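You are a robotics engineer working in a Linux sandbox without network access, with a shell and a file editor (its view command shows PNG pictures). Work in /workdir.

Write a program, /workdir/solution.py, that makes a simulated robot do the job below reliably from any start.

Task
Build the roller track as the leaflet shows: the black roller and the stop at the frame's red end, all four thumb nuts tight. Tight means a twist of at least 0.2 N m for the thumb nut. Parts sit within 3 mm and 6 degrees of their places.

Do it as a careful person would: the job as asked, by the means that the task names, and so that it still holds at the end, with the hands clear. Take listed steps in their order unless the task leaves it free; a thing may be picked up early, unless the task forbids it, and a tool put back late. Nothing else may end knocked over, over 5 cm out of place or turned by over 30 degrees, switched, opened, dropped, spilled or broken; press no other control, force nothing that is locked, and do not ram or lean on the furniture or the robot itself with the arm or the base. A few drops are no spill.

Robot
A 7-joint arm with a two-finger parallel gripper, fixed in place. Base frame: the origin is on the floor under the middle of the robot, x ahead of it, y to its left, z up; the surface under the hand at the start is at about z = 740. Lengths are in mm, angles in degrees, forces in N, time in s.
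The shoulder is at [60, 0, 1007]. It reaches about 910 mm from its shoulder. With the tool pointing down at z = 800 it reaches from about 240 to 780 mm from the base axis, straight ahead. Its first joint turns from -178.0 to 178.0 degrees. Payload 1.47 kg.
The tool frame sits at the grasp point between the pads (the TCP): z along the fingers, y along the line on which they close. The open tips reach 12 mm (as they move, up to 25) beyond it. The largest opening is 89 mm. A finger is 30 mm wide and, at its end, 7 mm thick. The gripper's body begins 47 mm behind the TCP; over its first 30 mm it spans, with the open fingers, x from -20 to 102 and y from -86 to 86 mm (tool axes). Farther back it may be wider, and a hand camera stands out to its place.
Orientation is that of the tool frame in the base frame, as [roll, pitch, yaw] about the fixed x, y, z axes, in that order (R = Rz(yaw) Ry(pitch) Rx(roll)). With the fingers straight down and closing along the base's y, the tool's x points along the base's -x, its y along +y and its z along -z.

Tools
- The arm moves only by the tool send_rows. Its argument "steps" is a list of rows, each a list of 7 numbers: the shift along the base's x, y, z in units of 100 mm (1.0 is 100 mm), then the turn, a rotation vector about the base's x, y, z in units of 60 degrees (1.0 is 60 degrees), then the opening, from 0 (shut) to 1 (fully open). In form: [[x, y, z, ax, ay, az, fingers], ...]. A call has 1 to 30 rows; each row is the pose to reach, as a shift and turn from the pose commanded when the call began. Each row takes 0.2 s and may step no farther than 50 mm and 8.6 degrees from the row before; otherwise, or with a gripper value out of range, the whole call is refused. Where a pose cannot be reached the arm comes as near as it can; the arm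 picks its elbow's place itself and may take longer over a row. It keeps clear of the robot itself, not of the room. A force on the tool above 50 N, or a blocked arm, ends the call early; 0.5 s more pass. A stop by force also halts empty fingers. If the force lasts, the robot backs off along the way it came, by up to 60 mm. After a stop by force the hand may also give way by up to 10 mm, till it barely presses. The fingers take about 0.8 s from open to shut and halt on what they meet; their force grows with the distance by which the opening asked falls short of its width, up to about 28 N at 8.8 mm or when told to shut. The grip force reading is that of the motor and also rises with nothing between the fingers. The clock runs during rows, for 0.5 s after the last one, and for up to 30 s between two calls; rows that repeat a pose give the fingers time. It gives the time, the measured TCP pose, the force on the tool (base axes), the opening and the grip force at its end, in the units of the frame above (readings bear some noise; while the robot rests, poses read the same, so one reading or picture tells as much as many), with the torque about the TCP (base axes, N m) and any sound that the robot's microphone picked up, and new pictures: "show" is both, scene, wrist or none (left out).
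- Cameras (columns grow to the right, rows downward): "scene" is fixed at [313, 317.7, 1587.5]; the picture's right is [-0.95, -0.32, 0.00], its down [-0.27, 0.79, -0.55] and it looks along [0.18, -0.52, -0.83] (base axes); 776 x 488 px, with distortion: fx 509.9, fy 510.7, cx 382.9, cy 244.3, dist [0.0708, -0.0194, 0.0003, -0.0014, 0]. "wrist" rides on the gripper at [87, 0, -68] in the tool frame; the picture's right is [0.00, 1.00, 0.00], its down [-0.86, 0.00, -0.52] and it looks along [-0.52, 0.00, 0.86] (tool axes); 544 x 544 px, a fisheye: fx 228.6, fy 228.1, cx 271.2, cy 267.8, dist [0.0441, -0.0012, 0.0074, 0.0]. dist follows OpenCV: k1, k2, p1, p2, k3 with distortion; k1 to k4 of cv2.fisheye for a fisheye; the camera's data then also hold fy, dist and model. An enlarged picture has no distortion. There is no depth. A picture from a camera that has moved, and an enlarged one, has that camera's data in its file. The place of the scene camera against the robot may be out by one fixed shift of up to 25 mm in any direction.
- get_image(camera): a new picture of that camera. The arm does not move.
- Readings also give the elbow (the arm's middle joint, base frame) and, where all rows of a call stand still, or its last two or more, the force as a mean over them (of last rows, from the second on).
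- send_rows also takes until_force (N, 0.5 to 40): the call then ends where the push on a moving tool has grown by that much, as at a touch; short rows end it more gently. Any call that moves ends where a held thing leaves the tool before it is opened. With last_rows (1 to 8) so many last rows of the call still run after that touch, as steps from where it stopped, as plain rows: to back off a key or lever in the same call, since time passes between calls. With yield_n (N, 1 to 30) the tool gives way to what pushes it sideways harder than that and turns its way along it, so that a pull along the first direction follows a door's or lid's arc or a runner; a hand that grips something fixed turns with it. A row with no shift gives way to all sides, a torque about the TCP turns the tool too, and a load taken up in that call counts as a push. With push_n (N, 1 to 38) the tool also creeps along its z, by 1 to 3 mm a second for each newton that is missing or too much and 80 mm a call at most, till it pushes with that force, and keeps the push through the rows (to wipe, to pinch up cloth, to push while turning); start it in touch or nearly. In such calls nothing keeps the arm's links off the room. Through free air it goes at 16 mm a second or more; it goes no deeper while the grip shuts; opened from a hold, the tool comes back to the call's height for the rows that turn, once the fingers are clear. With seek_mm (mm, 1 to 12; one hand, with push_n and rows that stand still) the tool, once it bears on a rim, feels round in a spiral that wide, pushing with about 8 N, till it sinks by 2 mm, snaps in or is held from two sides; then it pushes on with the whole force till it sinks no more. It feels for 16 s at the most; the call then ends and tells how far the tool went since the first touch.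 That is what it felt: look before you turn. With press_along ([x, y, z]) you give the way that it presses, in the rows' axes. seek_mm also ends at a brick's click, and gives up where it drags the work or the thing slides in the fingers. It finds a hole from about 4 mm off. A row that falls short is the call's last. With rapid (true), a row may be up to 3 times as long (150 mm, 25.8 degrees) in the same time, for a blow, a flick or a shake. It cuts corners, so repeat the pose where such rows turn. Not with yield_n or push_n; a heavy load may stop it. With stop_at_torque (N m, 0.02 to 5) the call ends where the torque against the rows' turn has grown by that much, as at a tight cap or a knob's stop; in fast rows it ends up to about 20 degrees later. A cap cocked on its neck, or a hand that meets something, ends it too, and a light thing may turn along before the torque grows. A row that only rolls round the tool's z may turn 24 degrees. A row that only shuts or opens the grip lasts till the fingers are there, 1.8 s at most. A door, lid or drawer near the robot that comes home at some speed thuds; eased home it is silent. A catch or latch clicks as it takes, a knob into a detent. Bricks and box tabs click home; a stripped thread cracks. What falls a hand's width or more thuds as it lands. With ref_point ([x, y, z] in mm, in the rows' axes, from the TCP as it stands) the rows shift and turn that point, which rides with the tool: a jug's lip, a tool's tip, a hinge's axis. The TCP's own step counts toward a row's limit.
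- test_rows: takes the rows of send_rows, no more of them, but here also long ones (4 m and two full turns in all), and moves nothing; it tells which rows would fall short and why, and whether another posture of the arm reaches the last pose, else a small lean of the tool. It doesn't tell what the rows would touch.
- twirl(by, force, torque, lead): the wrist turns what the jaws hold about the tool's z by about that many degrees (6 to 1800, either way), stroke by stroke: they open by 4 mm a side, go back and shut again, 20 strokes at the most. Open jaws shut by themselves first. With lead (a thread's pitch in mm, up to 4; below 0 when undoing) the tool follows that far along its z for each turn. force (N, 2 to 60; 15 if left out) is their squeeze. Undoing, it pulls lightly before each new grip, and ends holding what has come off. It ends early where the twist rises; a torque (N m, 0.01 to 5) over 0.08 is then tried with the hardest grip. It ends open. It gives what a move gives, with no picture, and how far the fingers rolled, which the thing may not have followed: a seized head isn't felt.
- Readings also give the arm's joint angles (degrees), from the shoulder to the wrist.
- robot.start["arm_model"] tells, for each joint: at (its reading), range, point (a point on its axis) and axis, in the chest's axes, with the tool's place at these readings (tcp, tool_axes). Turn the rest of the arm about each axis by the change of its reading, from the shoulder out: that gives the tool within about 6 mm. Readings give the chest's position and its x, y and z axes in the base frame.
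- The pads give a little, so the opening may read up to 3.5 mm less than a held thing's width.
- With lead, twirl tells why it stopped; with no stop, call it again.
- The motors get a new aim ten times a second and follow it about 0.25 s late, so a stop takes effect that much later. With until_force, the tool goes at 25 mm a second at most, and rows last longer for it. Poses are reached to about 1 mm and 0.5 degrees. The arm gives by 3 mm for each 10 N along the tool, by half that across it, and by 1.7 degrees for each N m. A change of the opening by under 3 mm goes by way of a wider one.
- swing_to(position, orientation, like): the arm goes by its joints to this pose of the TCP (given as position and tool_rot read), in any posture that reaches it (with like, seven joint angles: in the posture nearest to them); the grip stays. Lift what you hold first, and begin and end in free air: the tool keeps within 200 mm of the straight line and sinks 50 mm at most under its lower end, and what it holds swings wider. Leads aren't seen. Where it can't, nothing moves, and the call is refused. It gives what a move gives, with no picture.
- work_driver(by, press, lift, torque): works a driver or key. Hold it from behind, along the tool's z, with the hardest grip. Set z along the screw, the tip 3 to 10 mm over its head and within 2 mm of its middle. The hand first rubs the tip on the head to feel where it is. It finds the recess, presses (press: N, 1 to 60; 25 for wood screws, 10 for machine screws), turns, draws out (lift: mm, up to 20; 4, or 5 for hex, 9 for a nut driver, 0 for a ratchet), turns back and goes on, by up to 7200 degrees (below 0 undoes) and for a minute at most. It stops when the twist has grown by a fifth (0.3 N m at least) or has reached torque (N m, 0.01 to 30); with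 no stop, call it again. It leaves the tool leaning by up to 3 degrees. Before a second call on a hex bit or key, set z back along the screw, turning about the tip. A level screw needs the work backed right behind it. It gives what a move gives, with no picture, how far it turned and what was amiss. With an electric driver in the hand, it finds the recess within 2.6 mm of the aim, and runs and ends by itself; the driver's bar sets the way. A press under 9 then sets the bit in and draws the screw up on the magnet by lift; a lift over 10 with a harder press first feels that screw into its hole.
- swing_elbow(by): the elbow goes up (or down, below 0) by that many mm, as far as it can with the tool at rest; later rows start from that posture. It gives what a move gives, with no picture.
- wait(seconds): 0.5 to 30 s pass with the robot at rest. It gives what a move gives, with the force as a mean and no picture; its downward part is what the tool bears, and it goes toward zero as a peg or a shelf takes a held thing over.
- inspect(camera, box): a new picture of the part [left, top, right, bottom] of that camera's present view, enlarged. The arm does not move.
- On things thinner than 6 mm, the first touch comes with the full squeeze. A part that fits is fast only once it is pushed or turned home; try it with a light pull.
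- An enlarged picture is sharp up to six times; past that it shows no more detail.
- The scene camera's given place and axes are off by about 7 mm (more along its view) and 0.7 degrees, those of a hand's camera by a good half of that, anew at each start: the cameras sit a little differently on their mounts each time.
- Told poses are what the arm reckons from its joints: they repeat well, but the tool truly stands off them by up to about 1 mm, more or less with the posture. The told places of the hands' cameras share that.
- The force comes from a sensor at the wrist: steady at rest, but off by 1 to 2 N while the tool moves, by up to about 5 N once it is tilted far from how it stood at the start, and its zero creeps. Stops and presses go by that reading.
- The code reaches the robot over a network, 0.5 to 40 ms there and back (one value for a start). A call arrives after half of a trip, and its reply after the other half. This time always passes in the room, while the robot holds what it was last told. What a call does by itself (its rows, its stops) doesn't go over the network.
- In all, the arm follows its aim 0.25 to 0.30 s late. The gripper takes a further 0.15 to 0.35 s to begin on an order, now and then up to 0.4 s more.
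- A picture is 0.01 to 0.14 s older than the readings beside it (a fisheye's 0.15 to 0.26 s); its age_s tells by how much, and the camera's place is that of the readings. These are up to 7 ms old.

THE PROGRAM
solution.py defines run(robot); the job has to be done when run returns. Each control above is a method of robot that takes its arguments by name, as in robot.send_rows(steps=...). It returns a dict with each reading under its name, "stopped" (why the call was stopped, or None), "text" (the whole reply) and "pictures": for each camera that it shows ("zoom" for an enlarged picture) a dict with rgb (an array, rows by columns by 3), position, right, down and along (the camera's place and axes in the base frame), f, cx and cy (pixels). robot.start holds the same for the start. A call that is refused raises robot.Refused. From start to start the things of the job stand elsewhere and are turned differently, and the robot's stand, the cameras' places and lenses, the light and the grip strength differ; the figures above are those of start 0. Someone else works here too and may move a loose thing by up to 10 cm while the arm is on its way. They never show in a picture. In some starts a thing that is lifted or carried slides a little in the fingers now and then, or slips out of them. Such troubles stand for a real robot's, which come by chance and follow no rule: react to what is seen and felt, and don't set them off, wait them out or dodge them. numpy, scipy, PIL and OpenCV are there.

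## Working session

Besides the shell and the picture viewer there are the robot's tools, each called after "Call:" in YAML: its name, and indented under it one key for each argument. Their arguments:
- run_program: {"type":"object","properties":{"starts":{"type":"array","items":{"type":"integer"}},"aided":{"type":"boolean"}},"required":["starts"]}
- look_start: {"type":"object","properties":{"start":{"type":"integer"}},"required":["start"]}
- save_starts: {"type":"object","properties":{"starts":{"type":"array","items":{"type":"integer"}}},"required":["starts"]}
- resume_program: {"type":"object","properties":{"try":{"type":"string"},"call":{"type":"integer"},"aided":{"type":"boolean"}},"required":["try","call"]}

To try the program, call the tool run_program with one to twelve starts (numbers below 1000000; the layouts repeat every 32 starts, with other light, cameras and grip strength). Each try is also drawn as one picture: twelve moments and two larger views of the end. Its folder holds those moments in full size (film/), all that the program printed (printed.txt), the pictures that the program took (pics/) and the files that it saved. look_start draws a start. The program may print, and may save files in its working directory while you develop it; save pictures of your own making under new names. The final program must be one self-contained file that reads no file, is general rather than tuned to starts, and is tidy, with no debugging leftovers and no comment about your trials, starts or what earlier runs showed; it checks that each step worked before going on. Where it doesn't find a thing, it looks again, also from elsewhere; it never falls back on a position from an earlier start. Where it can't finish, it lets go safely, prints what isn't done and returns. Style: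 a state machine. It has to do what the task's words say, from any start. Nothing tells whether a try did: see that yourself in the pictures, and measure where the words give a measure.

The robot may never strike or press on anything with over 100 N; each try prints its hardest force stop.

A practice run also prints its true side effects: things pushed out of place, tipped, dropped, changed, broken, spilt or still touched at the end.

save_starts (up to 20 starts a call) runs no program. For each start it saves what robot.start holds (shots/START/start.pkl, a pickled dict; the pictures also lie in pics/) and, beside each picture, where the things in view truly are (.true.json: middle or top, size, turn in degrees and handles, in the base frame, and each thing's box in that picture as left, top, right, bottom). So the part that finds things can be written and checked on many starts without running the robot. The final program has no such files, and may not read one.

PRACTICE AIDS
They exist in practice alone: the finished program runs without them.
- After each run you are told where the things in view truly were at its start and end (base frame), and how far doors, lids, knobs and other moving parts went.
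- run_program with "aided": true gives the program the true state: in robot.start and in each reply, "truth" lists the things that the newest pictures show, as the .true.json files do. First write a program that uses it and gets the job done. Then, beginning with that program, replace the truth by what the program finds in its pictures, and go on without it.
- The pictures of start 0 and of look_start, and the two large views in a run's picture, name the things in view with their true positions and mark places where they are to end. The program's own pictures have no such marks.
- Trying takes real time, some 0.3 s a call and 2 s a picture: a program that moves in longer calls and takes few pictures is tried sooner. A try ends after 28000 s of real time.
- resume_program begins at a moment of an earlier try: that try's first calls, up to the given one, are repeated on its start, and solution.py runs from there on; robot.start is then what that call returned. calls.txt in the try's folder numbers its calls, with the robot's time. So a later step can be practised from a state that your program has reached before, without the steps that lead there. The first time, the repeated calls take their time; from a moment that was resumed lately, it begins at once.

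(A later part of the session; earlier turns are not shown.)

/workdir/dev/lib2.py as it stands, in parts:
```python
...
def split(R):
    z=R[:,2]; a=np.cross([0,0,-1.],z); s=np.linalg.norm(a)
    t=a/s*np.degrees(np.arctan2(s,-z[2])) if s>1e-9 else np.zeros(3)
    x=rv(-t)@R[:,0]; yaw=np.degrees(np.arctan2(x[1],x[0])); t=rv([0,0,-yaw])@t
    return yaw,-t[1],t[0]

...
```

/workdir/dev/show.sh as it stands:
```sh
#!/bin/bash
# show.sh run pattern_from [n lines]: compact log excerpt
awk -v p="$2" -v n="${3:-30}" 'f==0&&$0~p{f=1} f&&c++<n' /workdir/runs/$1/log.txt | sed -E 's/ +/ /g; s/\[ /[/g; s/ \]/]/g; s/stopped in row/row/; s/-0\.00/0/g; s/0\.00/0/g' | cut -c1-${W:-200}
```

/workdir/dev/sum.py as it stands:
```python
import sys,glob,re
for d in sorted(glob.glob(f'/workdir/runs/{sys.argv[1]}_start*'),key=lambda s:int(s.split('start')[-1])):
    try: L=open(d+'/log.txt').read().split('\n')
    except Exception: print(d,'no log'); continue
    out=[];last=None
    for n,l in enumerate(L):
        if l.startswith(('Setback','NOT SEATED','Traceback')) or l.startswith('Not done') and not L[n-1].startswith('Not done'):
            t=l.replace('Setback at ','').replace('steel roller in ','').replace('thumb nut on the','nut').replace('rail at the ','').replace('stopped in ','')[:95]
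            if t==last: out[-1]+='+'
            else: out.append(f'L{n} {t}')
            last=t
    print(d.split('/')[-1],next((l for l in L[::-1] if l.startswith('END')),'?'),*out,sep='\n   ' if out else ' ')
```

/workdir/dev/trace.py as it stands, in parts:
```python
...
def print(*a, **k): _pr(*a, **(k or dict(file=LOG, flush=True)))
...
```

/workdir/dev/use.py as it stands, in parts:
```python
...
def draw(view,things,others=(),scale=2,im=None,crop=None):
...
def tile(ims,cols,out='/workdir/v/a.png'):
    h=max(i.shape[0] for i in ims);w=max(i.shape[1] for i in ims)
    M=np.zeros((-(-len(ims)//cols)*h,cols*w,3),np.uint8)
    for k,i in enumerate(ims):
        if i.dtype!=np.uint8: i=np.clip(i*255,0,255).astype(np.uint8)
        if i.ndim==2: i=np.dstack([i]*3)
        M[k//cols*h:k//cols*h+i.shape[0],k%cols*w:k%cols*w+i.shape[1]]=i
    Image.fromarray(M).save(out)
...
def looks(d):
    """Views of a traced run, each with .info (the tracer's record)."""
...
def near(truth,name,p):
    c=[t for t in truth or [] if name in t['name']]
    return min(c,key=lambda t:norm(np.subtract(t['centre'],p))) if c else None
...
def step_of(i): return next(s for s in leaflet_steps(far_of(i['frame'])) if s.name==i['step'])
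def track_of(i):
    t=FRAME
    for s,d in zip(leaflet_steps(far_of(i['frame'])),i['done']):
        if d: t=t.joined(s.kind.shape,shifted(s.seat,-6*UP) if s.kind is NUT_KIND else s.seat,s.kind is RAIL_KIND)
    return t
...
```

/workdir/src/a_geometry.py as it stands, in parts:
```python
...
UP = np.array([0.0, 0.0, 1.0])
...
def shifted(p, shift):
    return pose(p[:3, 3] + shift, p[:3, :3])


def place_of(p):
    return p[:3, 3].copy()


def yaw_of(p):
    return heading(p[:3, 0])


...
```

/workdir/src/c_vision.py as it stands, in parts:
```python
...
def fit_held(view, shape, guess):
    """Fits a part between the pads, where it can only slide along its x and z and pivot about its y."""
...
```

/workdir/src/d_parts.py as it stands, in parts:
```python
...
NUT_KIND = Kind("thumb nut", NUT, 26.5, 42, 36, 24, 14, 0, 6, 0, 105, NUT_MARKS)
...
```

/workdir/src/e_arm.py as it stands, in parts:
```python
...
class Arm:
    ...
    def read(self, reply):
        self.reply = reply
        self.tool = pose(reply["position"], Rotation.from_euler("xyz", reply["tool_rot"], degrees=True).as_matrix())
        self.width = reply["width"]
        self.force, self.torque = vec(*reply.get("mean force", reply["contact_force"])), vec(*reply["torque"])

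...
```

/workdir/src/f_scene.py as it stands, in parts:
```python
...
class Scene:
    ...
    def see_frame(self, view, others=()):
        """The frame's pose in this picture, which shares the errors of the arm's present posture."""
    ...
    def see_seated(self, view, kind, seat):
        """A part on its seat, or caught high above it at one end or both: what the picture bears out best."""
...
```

```bash
cd /workdir; sed -i "s/if t==last: out\[-1\]+='+'/if t==last: out[-1]+='+' if len(out[-1])<120 else ''/" dev/sum.py; grep -h -A12 "yield_n" runs/016_start0/log.txt | head -14 | cut -c1-250 | tail -13 | head -4;  sed -n '160,205p' runs/016_start3/log.txt | grep -v "fit \(RAIL\|NUT\|STOP_IN\)" | sed -E 's/ +/ /g' | cut -c1-170
```

```text
time: 45.8
position: [472.4, -104.0, 794.4]
tool_rot: [179.8, -0.2, -3.1]
contact_force: [-1.2, 0.8, 3.4]
 #71 t114.8 n1 [ 36.4 590.5 812.3] [177.1 0.4 0. ] e [-0.3 0.1 0.4] F [ 0.2 0.2 -0. ] T [0. 0.02 0. ] w 39.5 0.0 q [ 74 35 22 97 -16 51 -75] S517 
 #72 t116.9 n8 until_for=8 [ 37.1 590.4 775.8] [177.1 0. 0.3] e [ 0.4 0. -0.1] F [0.2 0. 0.6] T [0.01 0.04 0.01] w 39.5 0.1 q [ 76 39 19 97 -16 47 -75] S516 
 #73 t118.2 n1 [ 37. 590.3 775.9] [177.1 0. 0.3] e [ 0.3 -0.1 0. ] F [ 0.2 -0. 0.6] T [ 0.01 -0.03 0. ] w 27.7 27.9 q [ 76 39 19 97 -16 47 -75] S516 
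 #74 t119.4 n3 [ 37.2 590.2 805.8] [177.1 0. 0.3] e [ 0.5 -0.2 -0.1] F [ 0.1 -0.3 -0.7] T [ 0.05 0.01 -0.01] w 27.7 28.0 q [ 76 36 20 97 -15 50 -76] S518 
== align | steel roller in slot 5 held (0.0 0.0 12.9 | 180.00 0.00 0.00)
 #75 t121.3 n14 [168.3 581.1 849.9] [144.9 -0.2 -0. ] e [-197. 74.2 30. ] F [ 2.3 -0.2 0.4] T [0.02 0.22 0. ] w 0.0 22.7 q [ 68 31 14 96 -9 55 -60] S523 STOP stopped in r
!! SETBACK stopped in row 7: the held thing left the tool; the commanded pose is now the measured one
Setback at steel roller in slot 5: stopped in row 7: the held thing left the tool; the commanded pose is now the measured one.
== recover | steel roller in slot 5 held (0.0 0.0 12.9 | 180.00 0.00 0.00)
 #76 t122.6 n1 [162.4 582.4 849.8] [145.4 -0.2 -0. ] e [-5.9 1.3 -0.1] F [0.2 0. 0.5] T [0.05 0.01 0. ] w 32.8 0.1 q [ 68 31 15 96 -9 55 -59] S523 STOP short 
 #77 t123.8 n3 [162.2 581.9 910.1] [145.4 -0.2 -0. ] e [-0.2 -0.5 0.3] F [0.2 0. 0.3] T [0.01 0.03 0. ] w 32.8 0.1 q [ 67 27 16 92 -8 63 -60] S537 
== survey | steel roller in slot 5 
 #78 t127.5 n14 [ 339.3 431.8 1130.2] [57.4 25.2 0.2] e [0.8 0.1 0.2] F [-0. 0. 0.7] T [-0.02 0.02 0. ] w 32.8 0.0 q [ 48 -12 8 112 3 55 -2] S463 
 #79 LOOK 20
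 fit track q0.90 s430 (387.5 508.3 740.1 | 0.02 0.03 -178.80) moved (-0.2 -0.9 0.1 | 0.02 0.03 0.00) 0.1s
== approach | steel roller in slot 5 
 #80 t134.2 n18 [ 38.1 590. 836.1] [177.1 0.3 -0.2] e [ 0.3 -0.6 0.2] F [0.1 0.4 0. ] T [-0.01 0.04 0. ] w 40.0 0.0 q [ 75 32 20 97 -13 53 -77] S519 
 #81 LOOK 21
== take | steel roller in slot 5 
 #82 t135.7 n1 [ 37. 590.3 812.3] [177.1 -0.1 0.1] e [ 0.2 -0.2 0.4] F [0.2 0.1 0.1] T [0. 0.03 0.01] w 40.0 0.1 q [ 76 35 20 97 -14 51 -76] S518 
 #83 t137.8 n8 until_for=8 [ 36.9 589.8 775.5] [177.1 -0.1 0.1] e [ 0.1 -0.7 -0.4] F [0.1 0.4 0.4] T [-0.04 0.01 0. ] w 40.0 0.1 q [ 76 39 19 98 -16 47 -75] S515 
 #84 t139.0 n1 [ 36.8 589.9 775.8] [177.1 -0.1 0.1] e [-0. -0.6 -0.1] F [0. 0. 0.8] T [ 0.01 0.02 -0.01] w 27.2 28.4 q [ 76 39 19 98 -16 47 -75] S515 
 #85 t140.1 n3 [ 36.8 590. 805.1] [177.1 -0.1 0.2] e [-0. -0.5 -0.8] F [ 0.1 0. -0.8] T [0.01 0.03 0. ] w 27.2 27.2 q [ 76 36 20 97 -15 50 -75] S517 
== align | steel roller in slot 5 held (0.0 0.0 12.9 | 180.00 0.00 0.00)
 #86 t143.9 n14 [365.5 507.6 819.7] [91.3 -0.1 -0.2] e [ 0. -0.2 -0.2] F [ 0.3 0.3 -1. ] T [0.02 0.03 0.01] w 27.2 28.0 q [ 60 33 -1 97 0 50 -32] S520 
 #87 LOOK 22
 held STEEL_ROLLER q0.71 s46 (368.1 491.1 801.2 | -0.19 11.06 91.35) moved (-16.5 -2.1 -5.7 | 0.02 10.96 0.09) 1.0s
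```

```bash
cd /workdir; W=190 dev/show.sh 016_start3 '== take . far rail' 20; W=190 dev/show.sh 016_start0 '== take . near rail' 10
```

```text
== take | far rail 
 #138 t225.6 n1 [622.7 427.1 807.7] [87.8 0. 0.1] e [0.1 -0.2 -0.] F [0.2 0.3 0.4] T [-0.08 -0.02 0.] w 15.7 0.0 q [36 62 4 49 -3 70 -49] S633 
 #139 t227.8 n8 until_for=8 [623.3 427.8 771.5] [87.8 0. 0.1] e [0.7 0.5 -0.2] F [0.1 0.4 0.9] T [-0.05 0. 0.] w 15.7 0.1 q [36 64 4 49 -4 66 -49] S632 
 #140 t228.9 n1 [622.7 427. 772.2] [87.4 -0. -0.] e [0.1 -0.3 0.5] F [0.1 0.3 0.8] T [-0.05 -0.01 0.06] w 3.9 25.7 q [36 64 4 50 -4 66 -49] S630 
 #141 t230.3 n4 [623.2 427.3 801.4] [87.3 0. 0.] e [0.6 0. -0.3] F [0. 0.4 -1.5] T [-0.05 -0.03 -0.01] w 3.9 25.9 q [35 62 4 49 -4 69 -49] S632 
== align | far rail held (0.0 0.0 31.7 | 180 0 0)
 #142 t234.2 n15 [385. 582.6 851.7] [1.3 0.2 -0.1] e [-0.3 -0. -0.] F [0.3 0.5 -2.] T [-0.06 0.03 0.] w 3.9 26.6 q [67 47 -10 69 8 66 56] S598 
 #143 LOOK 36
 held RAIL q0.75 s52 (384.9 582.6 820.6 | 0.17 -0.33 1.21) moved (-0.2 0.1 0.6 | 0.27 -0.13 -0.09) 1.2s
 fit track q0.90 s152 (387.3 506.2 739.9 | -0.01 0.01 -179.31) moved (-0.3 1.4 -0.1 | -0.01 0.01 -0.57) 0.1s
== insert | far rail held (0.3 0.1 31.1 | 179.73 0.13 0.09)
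 #144 t236.7 n1 [386.7 581.3 839.9] [0.8 0.2 -0.2] e [0.1 -0. -0.1] F [-0. 0.4 -1.4] T [-0.1 -0.02 0.] w 3.9 26.7 q [67 47 -10 69 8 64 56] S596 
 #145 t238.8 n11 yield_n=2 until_for=14 [387.5 583.3 839.4] [0.9 -0.2 0.2] e [0.9 2. 20.9] F [0.2 -0.7 1.6] T [-0.09 0.08 0.03] w 3.9 26.2 q [67 48 -10 69 8 64 56] S598 STOP row 9: the force
!! SETBACK the part doesn't go onto its seat
Setback at far rail: the part doesn't go onto its seat.
== recover | far rail held (0.3 0.1 31.1 | 179.73 0.13 0.09)
 #146 t239.7 n2 [387.1 583.4 857.6] [0.9 -0.1 0.1] e [-0.4 0.1 -1.8] F [0.1 0.4 -1.5] T [-0.09 0.01 0.] w 3.9 26.4 q [67 47 -10 68 8 66 56] S601 
== align | far rail held (0.3 0.1 31.1 | 179.73 0.13 0.09)
 #147 t240.9 n1 [386.4 581.6 849.6] [0.9 0. -0.6] e [-0.2 0.3 -1.5] F [0.1 0.2 -1.4] T [-0.06 0.02 0.01] w 3.9 25.9 q [67 47 -10 68 8 66 56] S600 
 #148 LOOK 37
== take | near rail 
 #140 t229.0 n1 [388.3 -603.2 807.8] [179.8 -0.2 -0.1] e [-0.5 0.4 0.1] F [0.2 -0.1 -0.2] T [0.04 0.03 0.01] w 16.1 0.0 q [-33 71 -64 58 60 80 96] S613 
 #141 t231.2 n8 until_for=8 [388.6 -603.8 771.2] [179.8 -0.2 -0.1] e [-0.2 -0.2 -0.5] F [0. 0.3 -0.1] T [-0.04 0. 0.] w 16.1 0.1 q [-33 74 -62 59 61 76 96] S611 
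 #142 t232.5 n1 [388.9 -603.6 772.4] [179.9 0.3 0.1] e [0.1 0. 0.7] F [0.4 0.2 0.2] T [-0.06 0.08 0.07] w 3.9 26.5 q [-33 74 -62 58 61 76 96] S612 
 #143 t233.9 n4 [389.1 -603.8 801.6] [179.8 0.2 0.] e [0.3 -0.2 -0.1] F [0.1 0.1 -1.7] T [-0.04 0.14 0.] w 3.9 26.6 q [-33 73 -65 58 61 80 97] S613 
== align | near rail held (-0.0 0.0 31.7 | 180 0 180)
 #144 t237.8 n15 [388.7 -254.8 851.7] [-93. 0.1 0.2] e [0.3 -0.5 -0.] F [0.5 -0.1 -2.2] T [-0.15 0. 0.01] w 3.9 26.7 q [50 37 -92 135 46 56 21] S351 
 #145 LOOK 37
 held RAIL q0.48 s18 (388.2 -254.3 821.1 | -0.13 -0.03 86.91) moved (0.6 0.6 1.2 | 0.07 -0.13 -0.09) 1.3s
!! SETBACK the part is not to be seen in the fingers
```

```bash
cd /workdir; cat > dev/held.py <<'E'
# held.py run:look ... : overlays of the held part and the frame
exec(open('/workdir/dev/use.py').read())
ims=[]
for a in sys.argv[1:]:
    d,k=a.split(':'); v=looks(d)[int(k)]; i=v.info; st=step_of(i); S=Scene(); S.frame=i['frame']; S.track=track_of(i)
    if i['held'] is not None:
        h=fit_held(v,st.kind.shape,v.tool@i['held']); F=S.see_frame(v,[(st.kind.shape,h.where)])
    else:
        h,ok=S.see_seated(v,st.kind,shifted(st.seat,-6*UP) if st.kind is NUT_KIND else st.seat); F=S.frame
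    print(a,'q%.2f'%h.share,place_of(h.where),yaw_of(h.where),near(i['truth'],st.kind.name.split()[-1],place_of(h.where)))
    s=1.7 if len(sys.argv)<4 else 1.3
    ims.append(draw(v,[(S.track,F)],[(st.kind.shape,h.where)],scale=s,im=draw(v,[(st.kind.shape,h.where)],scale=s)))
tile(ims,2 if len(ims) in(2,4) else 3)
E
python3 dev/held.py 016_start3:36 016_start0:37
```

```text
016_start3:36 q0.75 [384.9  582.6  820.58] 1.20885610487705 {'name': 'guide rail', 'centre': [384.0, 600.0, 829.0], 'size': [344.0, 38.0, 20.0], 'yaw': 1.0, 'tilt': 0, 'foot_top_z': [819.0, 840.0]}
016_start0:37 q0.48 [ 388.22 -254.25  821.15] 86.9060939514286 {'name': 'guide rail', 'centre': [375.0, -188.0, 829.0], 'size': [344.0, 38.0, 20.0], 'yaw': 87.0, 'tilt': 0, 'foot_top_z': [819.0, 840.0]}
```

View /workdir/v/a.png

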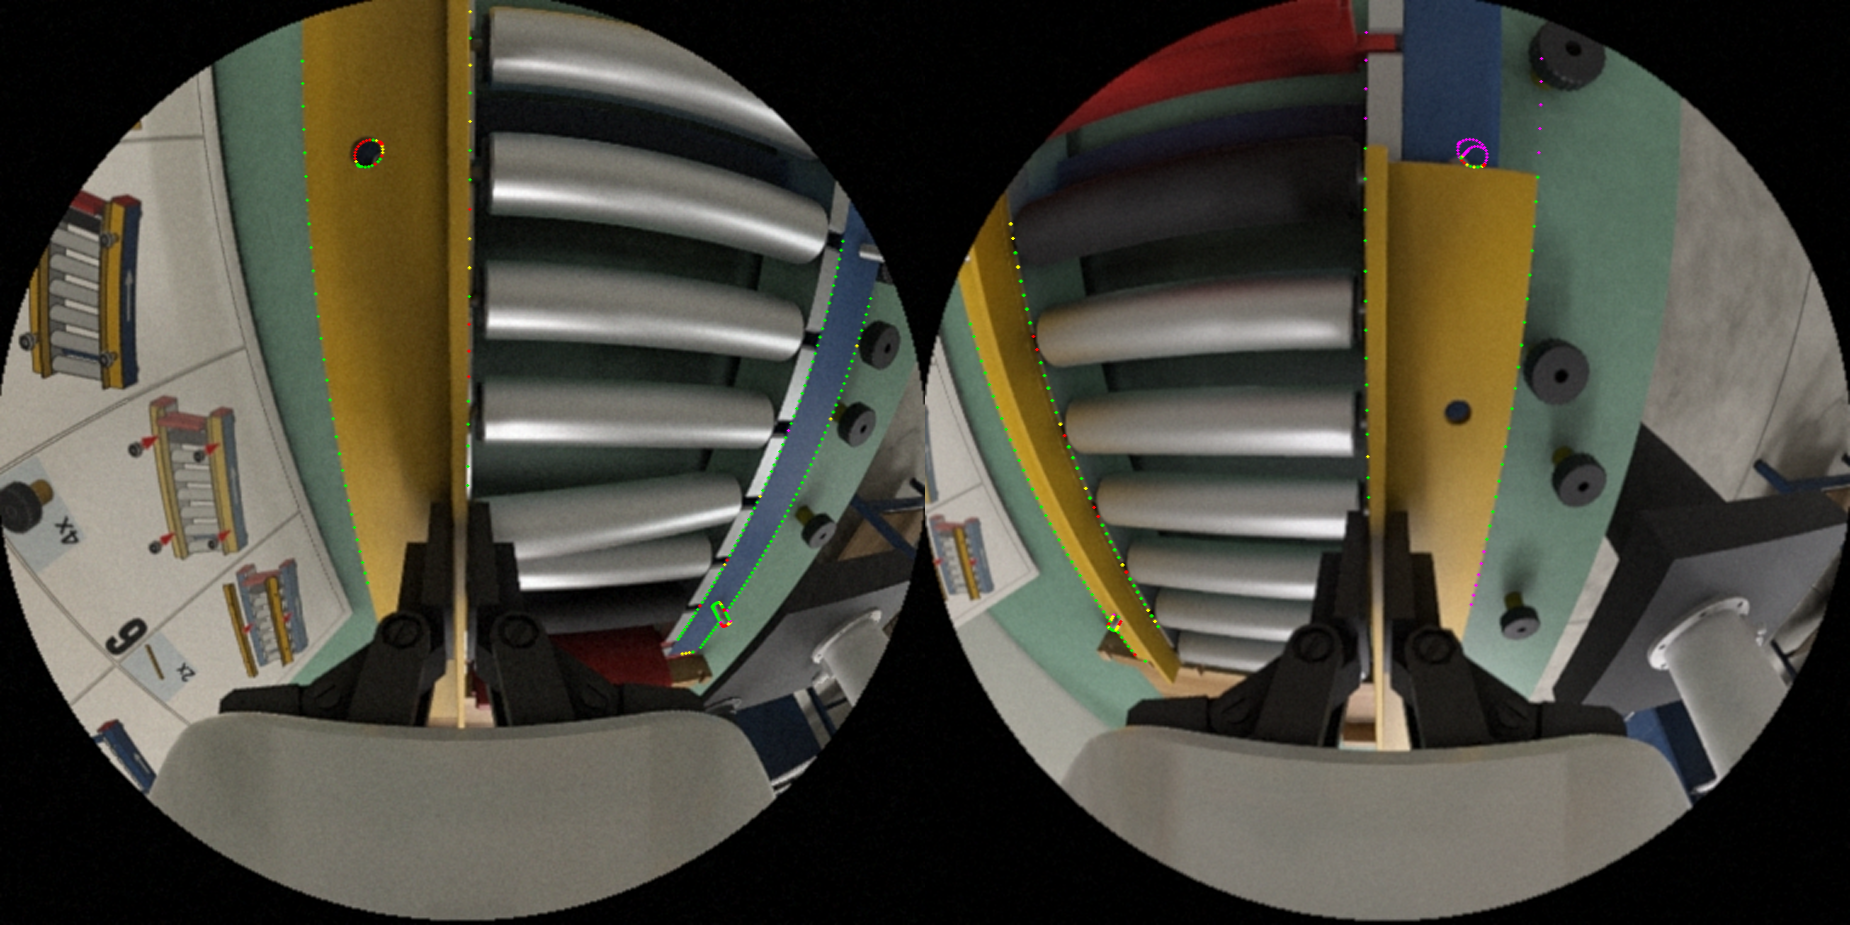

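```bash
cd /workdir; sed -n '191,212p' runs/016_start3/log.txt | sed -E 's/ +/ /g; s/ q \[.*\] S/ S/' | cut -c1-170; python3 dev/held.py 016_start3:22 016_start3:23 016_start3:24 016_start3:25
```

```text
 fit NUT q1.00 s36 (314.7 307.9 740.0 | -0.00 -0.00 0.01) moved (-0.5 -3.5 -0.0 | -0.00 -0.00 0.01) 0.0s
 fit NUT q0.41 s7 (631.9 752.3 740.0 | 0.00 -0.00 -0.00) moved (4.7 -3.0 0.0 | 0.00 -0.00 -0.00) 0.0s
 fit NUT q0.00 s0 (479.3 495.4 740.0 | 0.00 0.00 0.00) moved (0.0 0.0 0.0 | 0.00 0.00 0.00) 0.0s
== approach | steel roller in slot 5 
 #80 t134.2 n18 [ 38.1 590. 836.1] [177.1 0.3 -0.2] e [ 0.3 -0.6 0.2] F [0.1 0.4 0. ] T [-0.01 0.04 0. ] w 40.0 0.0 S519 
 #81 LOOK 21
== take | steel roller in slot 5 
 #82 t135.7 n1 [ 37. 590.3 812.3] [177.1 -0.1 0.1] e [ 0.2 -0.2 0.4] F [0.2 0.1 0.1] T [0. 0.03 0.01] w 40.0 0.1 S518 
 #83 t137.8 n8 until_for=8 [ 36.9 589.8 775.5] [177.1 -0.1 0.1] e [ 0.1 -0.7 -0.4] F [0.1 0.4 0.4] T [-0.04 0.01 0. ] w 40.0 0.1 S515 
 #84 t139.0 n1 [ 36.8 589.9 775.8] [177.1 -0.1 0.1] e [-0. -0.6 -0.1] F [0. 0. 0.8] T [ 0.01 0.02 -0.01] w 27.2 28.4 S515 
 #85 t140.1 n3 [ 36.8 590. 805.1] [177.1 -0.1 0.2] e [-0. -0.5 -0.8] F [ 0.1 0. -0.8] T [0.01 0.03 0. ] w 27.2 27.2 S517 
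== align | steel roller in slot 5 held (0.0 0.0 12.9 | 180.00 0.00 0.00)
 #86 t143.9 n14 [365.5 507.6 819.7] [91.3 -0.1 -0.2] e [ 0. -0.2 -0.2] F [ 0.3 0.3 -1. ] T [0.02 0.03 0.01] w 27.2 28.0 S520 
 #87 LOOK 22
 held STEEL_ROLLER q0.71 s46 (368.1 491.1 801.2 | -0.19 11.06 91.35) moved (-16.5 -2.1 -5.7 | 0.02 10.96 0.09) 1.0s
 fit track q0.66 s140 (387.0 507.7 739.7 | 0.01 0.07 -178.82) moved (0.5 0.5 -0.3 | 0.01 0.07 -0.02) 0.1s
 #88 t146.7 n4 [361.7 519.9 827.9] [91.1 10.9 0. ] e [-0.9 0. -0.1] F [ 0.3 0.2 -1. ] T [0.01 0.03 0.01] w 27.2 28.7 S489 
 #89 LOOK 23
 held STEEL_ROLLER q0.62 s38 (366.1 506.9 805.4 | -0.00 0.06 92.46) moved (-0.4 -2.0 -1.1 | -0.01 0.00 1.28) 1.0s
 fit track q0.81 s236 (387.6 507.2 740.1 | 0.02 0.03 -178.83) moved (-0.6 0.5 0.1 | 0.02 0.03 -0.01) 0.1s
== insert | steel roller in slot 5 held (13.2 3.8 22.5 | -179.99 -10.96 -1.37)
 #90 t149.0 n1 [361.4 519.9 818.3] [89.9 11. -0. ] e [-0.1 -0. -0.3] F [ 0.2 0.3 -0.6] T [-0.03 0. 0. ] w 27.2 27.7 S487 
016_start3:22 q0.71 [368.06 491.13 801.15] 91.35126137389489 {'name': 'steel roller', 'centre': [365.0, 496.0, 815.0], 'size': [28.0, 159.0, 28.0], 'yaw': -10.0, 'tilt': 46, 'foot_top_z': [781.0, 850.0]}
016_start3:23 q0.62 [366.11 506.87 805.42] 92.4643063238051 {'name': 'steel roller', 'centre': [362.0, 510.0, 822.0], 'size': [28.0, 159.0, 28.0], 'yaw': 1.0, 'tilt': 46, 'foot_top_z': [802.0, 841.0]}
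016_start3:24 q0.56 [368.1  504.48 780.73] -87.99993525159985 {'name': 'steel roller', 'centre': [365.0, 510.0, 793.0], 'size': [28.0, 159.0, 28.0], 'yaw': 9.0, 'tilt': 43, 'foot_top_z': [761.0, 824.0]}Traceback (most recent call last):
  File "/workdir/dev/held.py", line 9, in <module>
    h,ok=S.see_seated(v,st.kind,shifted(st.seat,-6*UP) if st.kind is NUT_KIND else st.seat); F=S.frame
         ~~~~~~~~~~~~^^^^^^^^^^^^^^^^^^^^^^^^^^^^^^^^^^^^^^^^^^^^^^^^^^^^^^^^^^^^^^^^^^^^^^
  File "/workdir/src/f_scene.py", line 125, in see_seated
    frame = self.see_frame(view, [(kind.shape, self.frame @ seat)])
  File "/workdir/src/f_scene.py", line 55, in see_frame
    raise Setback("the frame is not to be seen")
Setback: the frame is not to be seen
```

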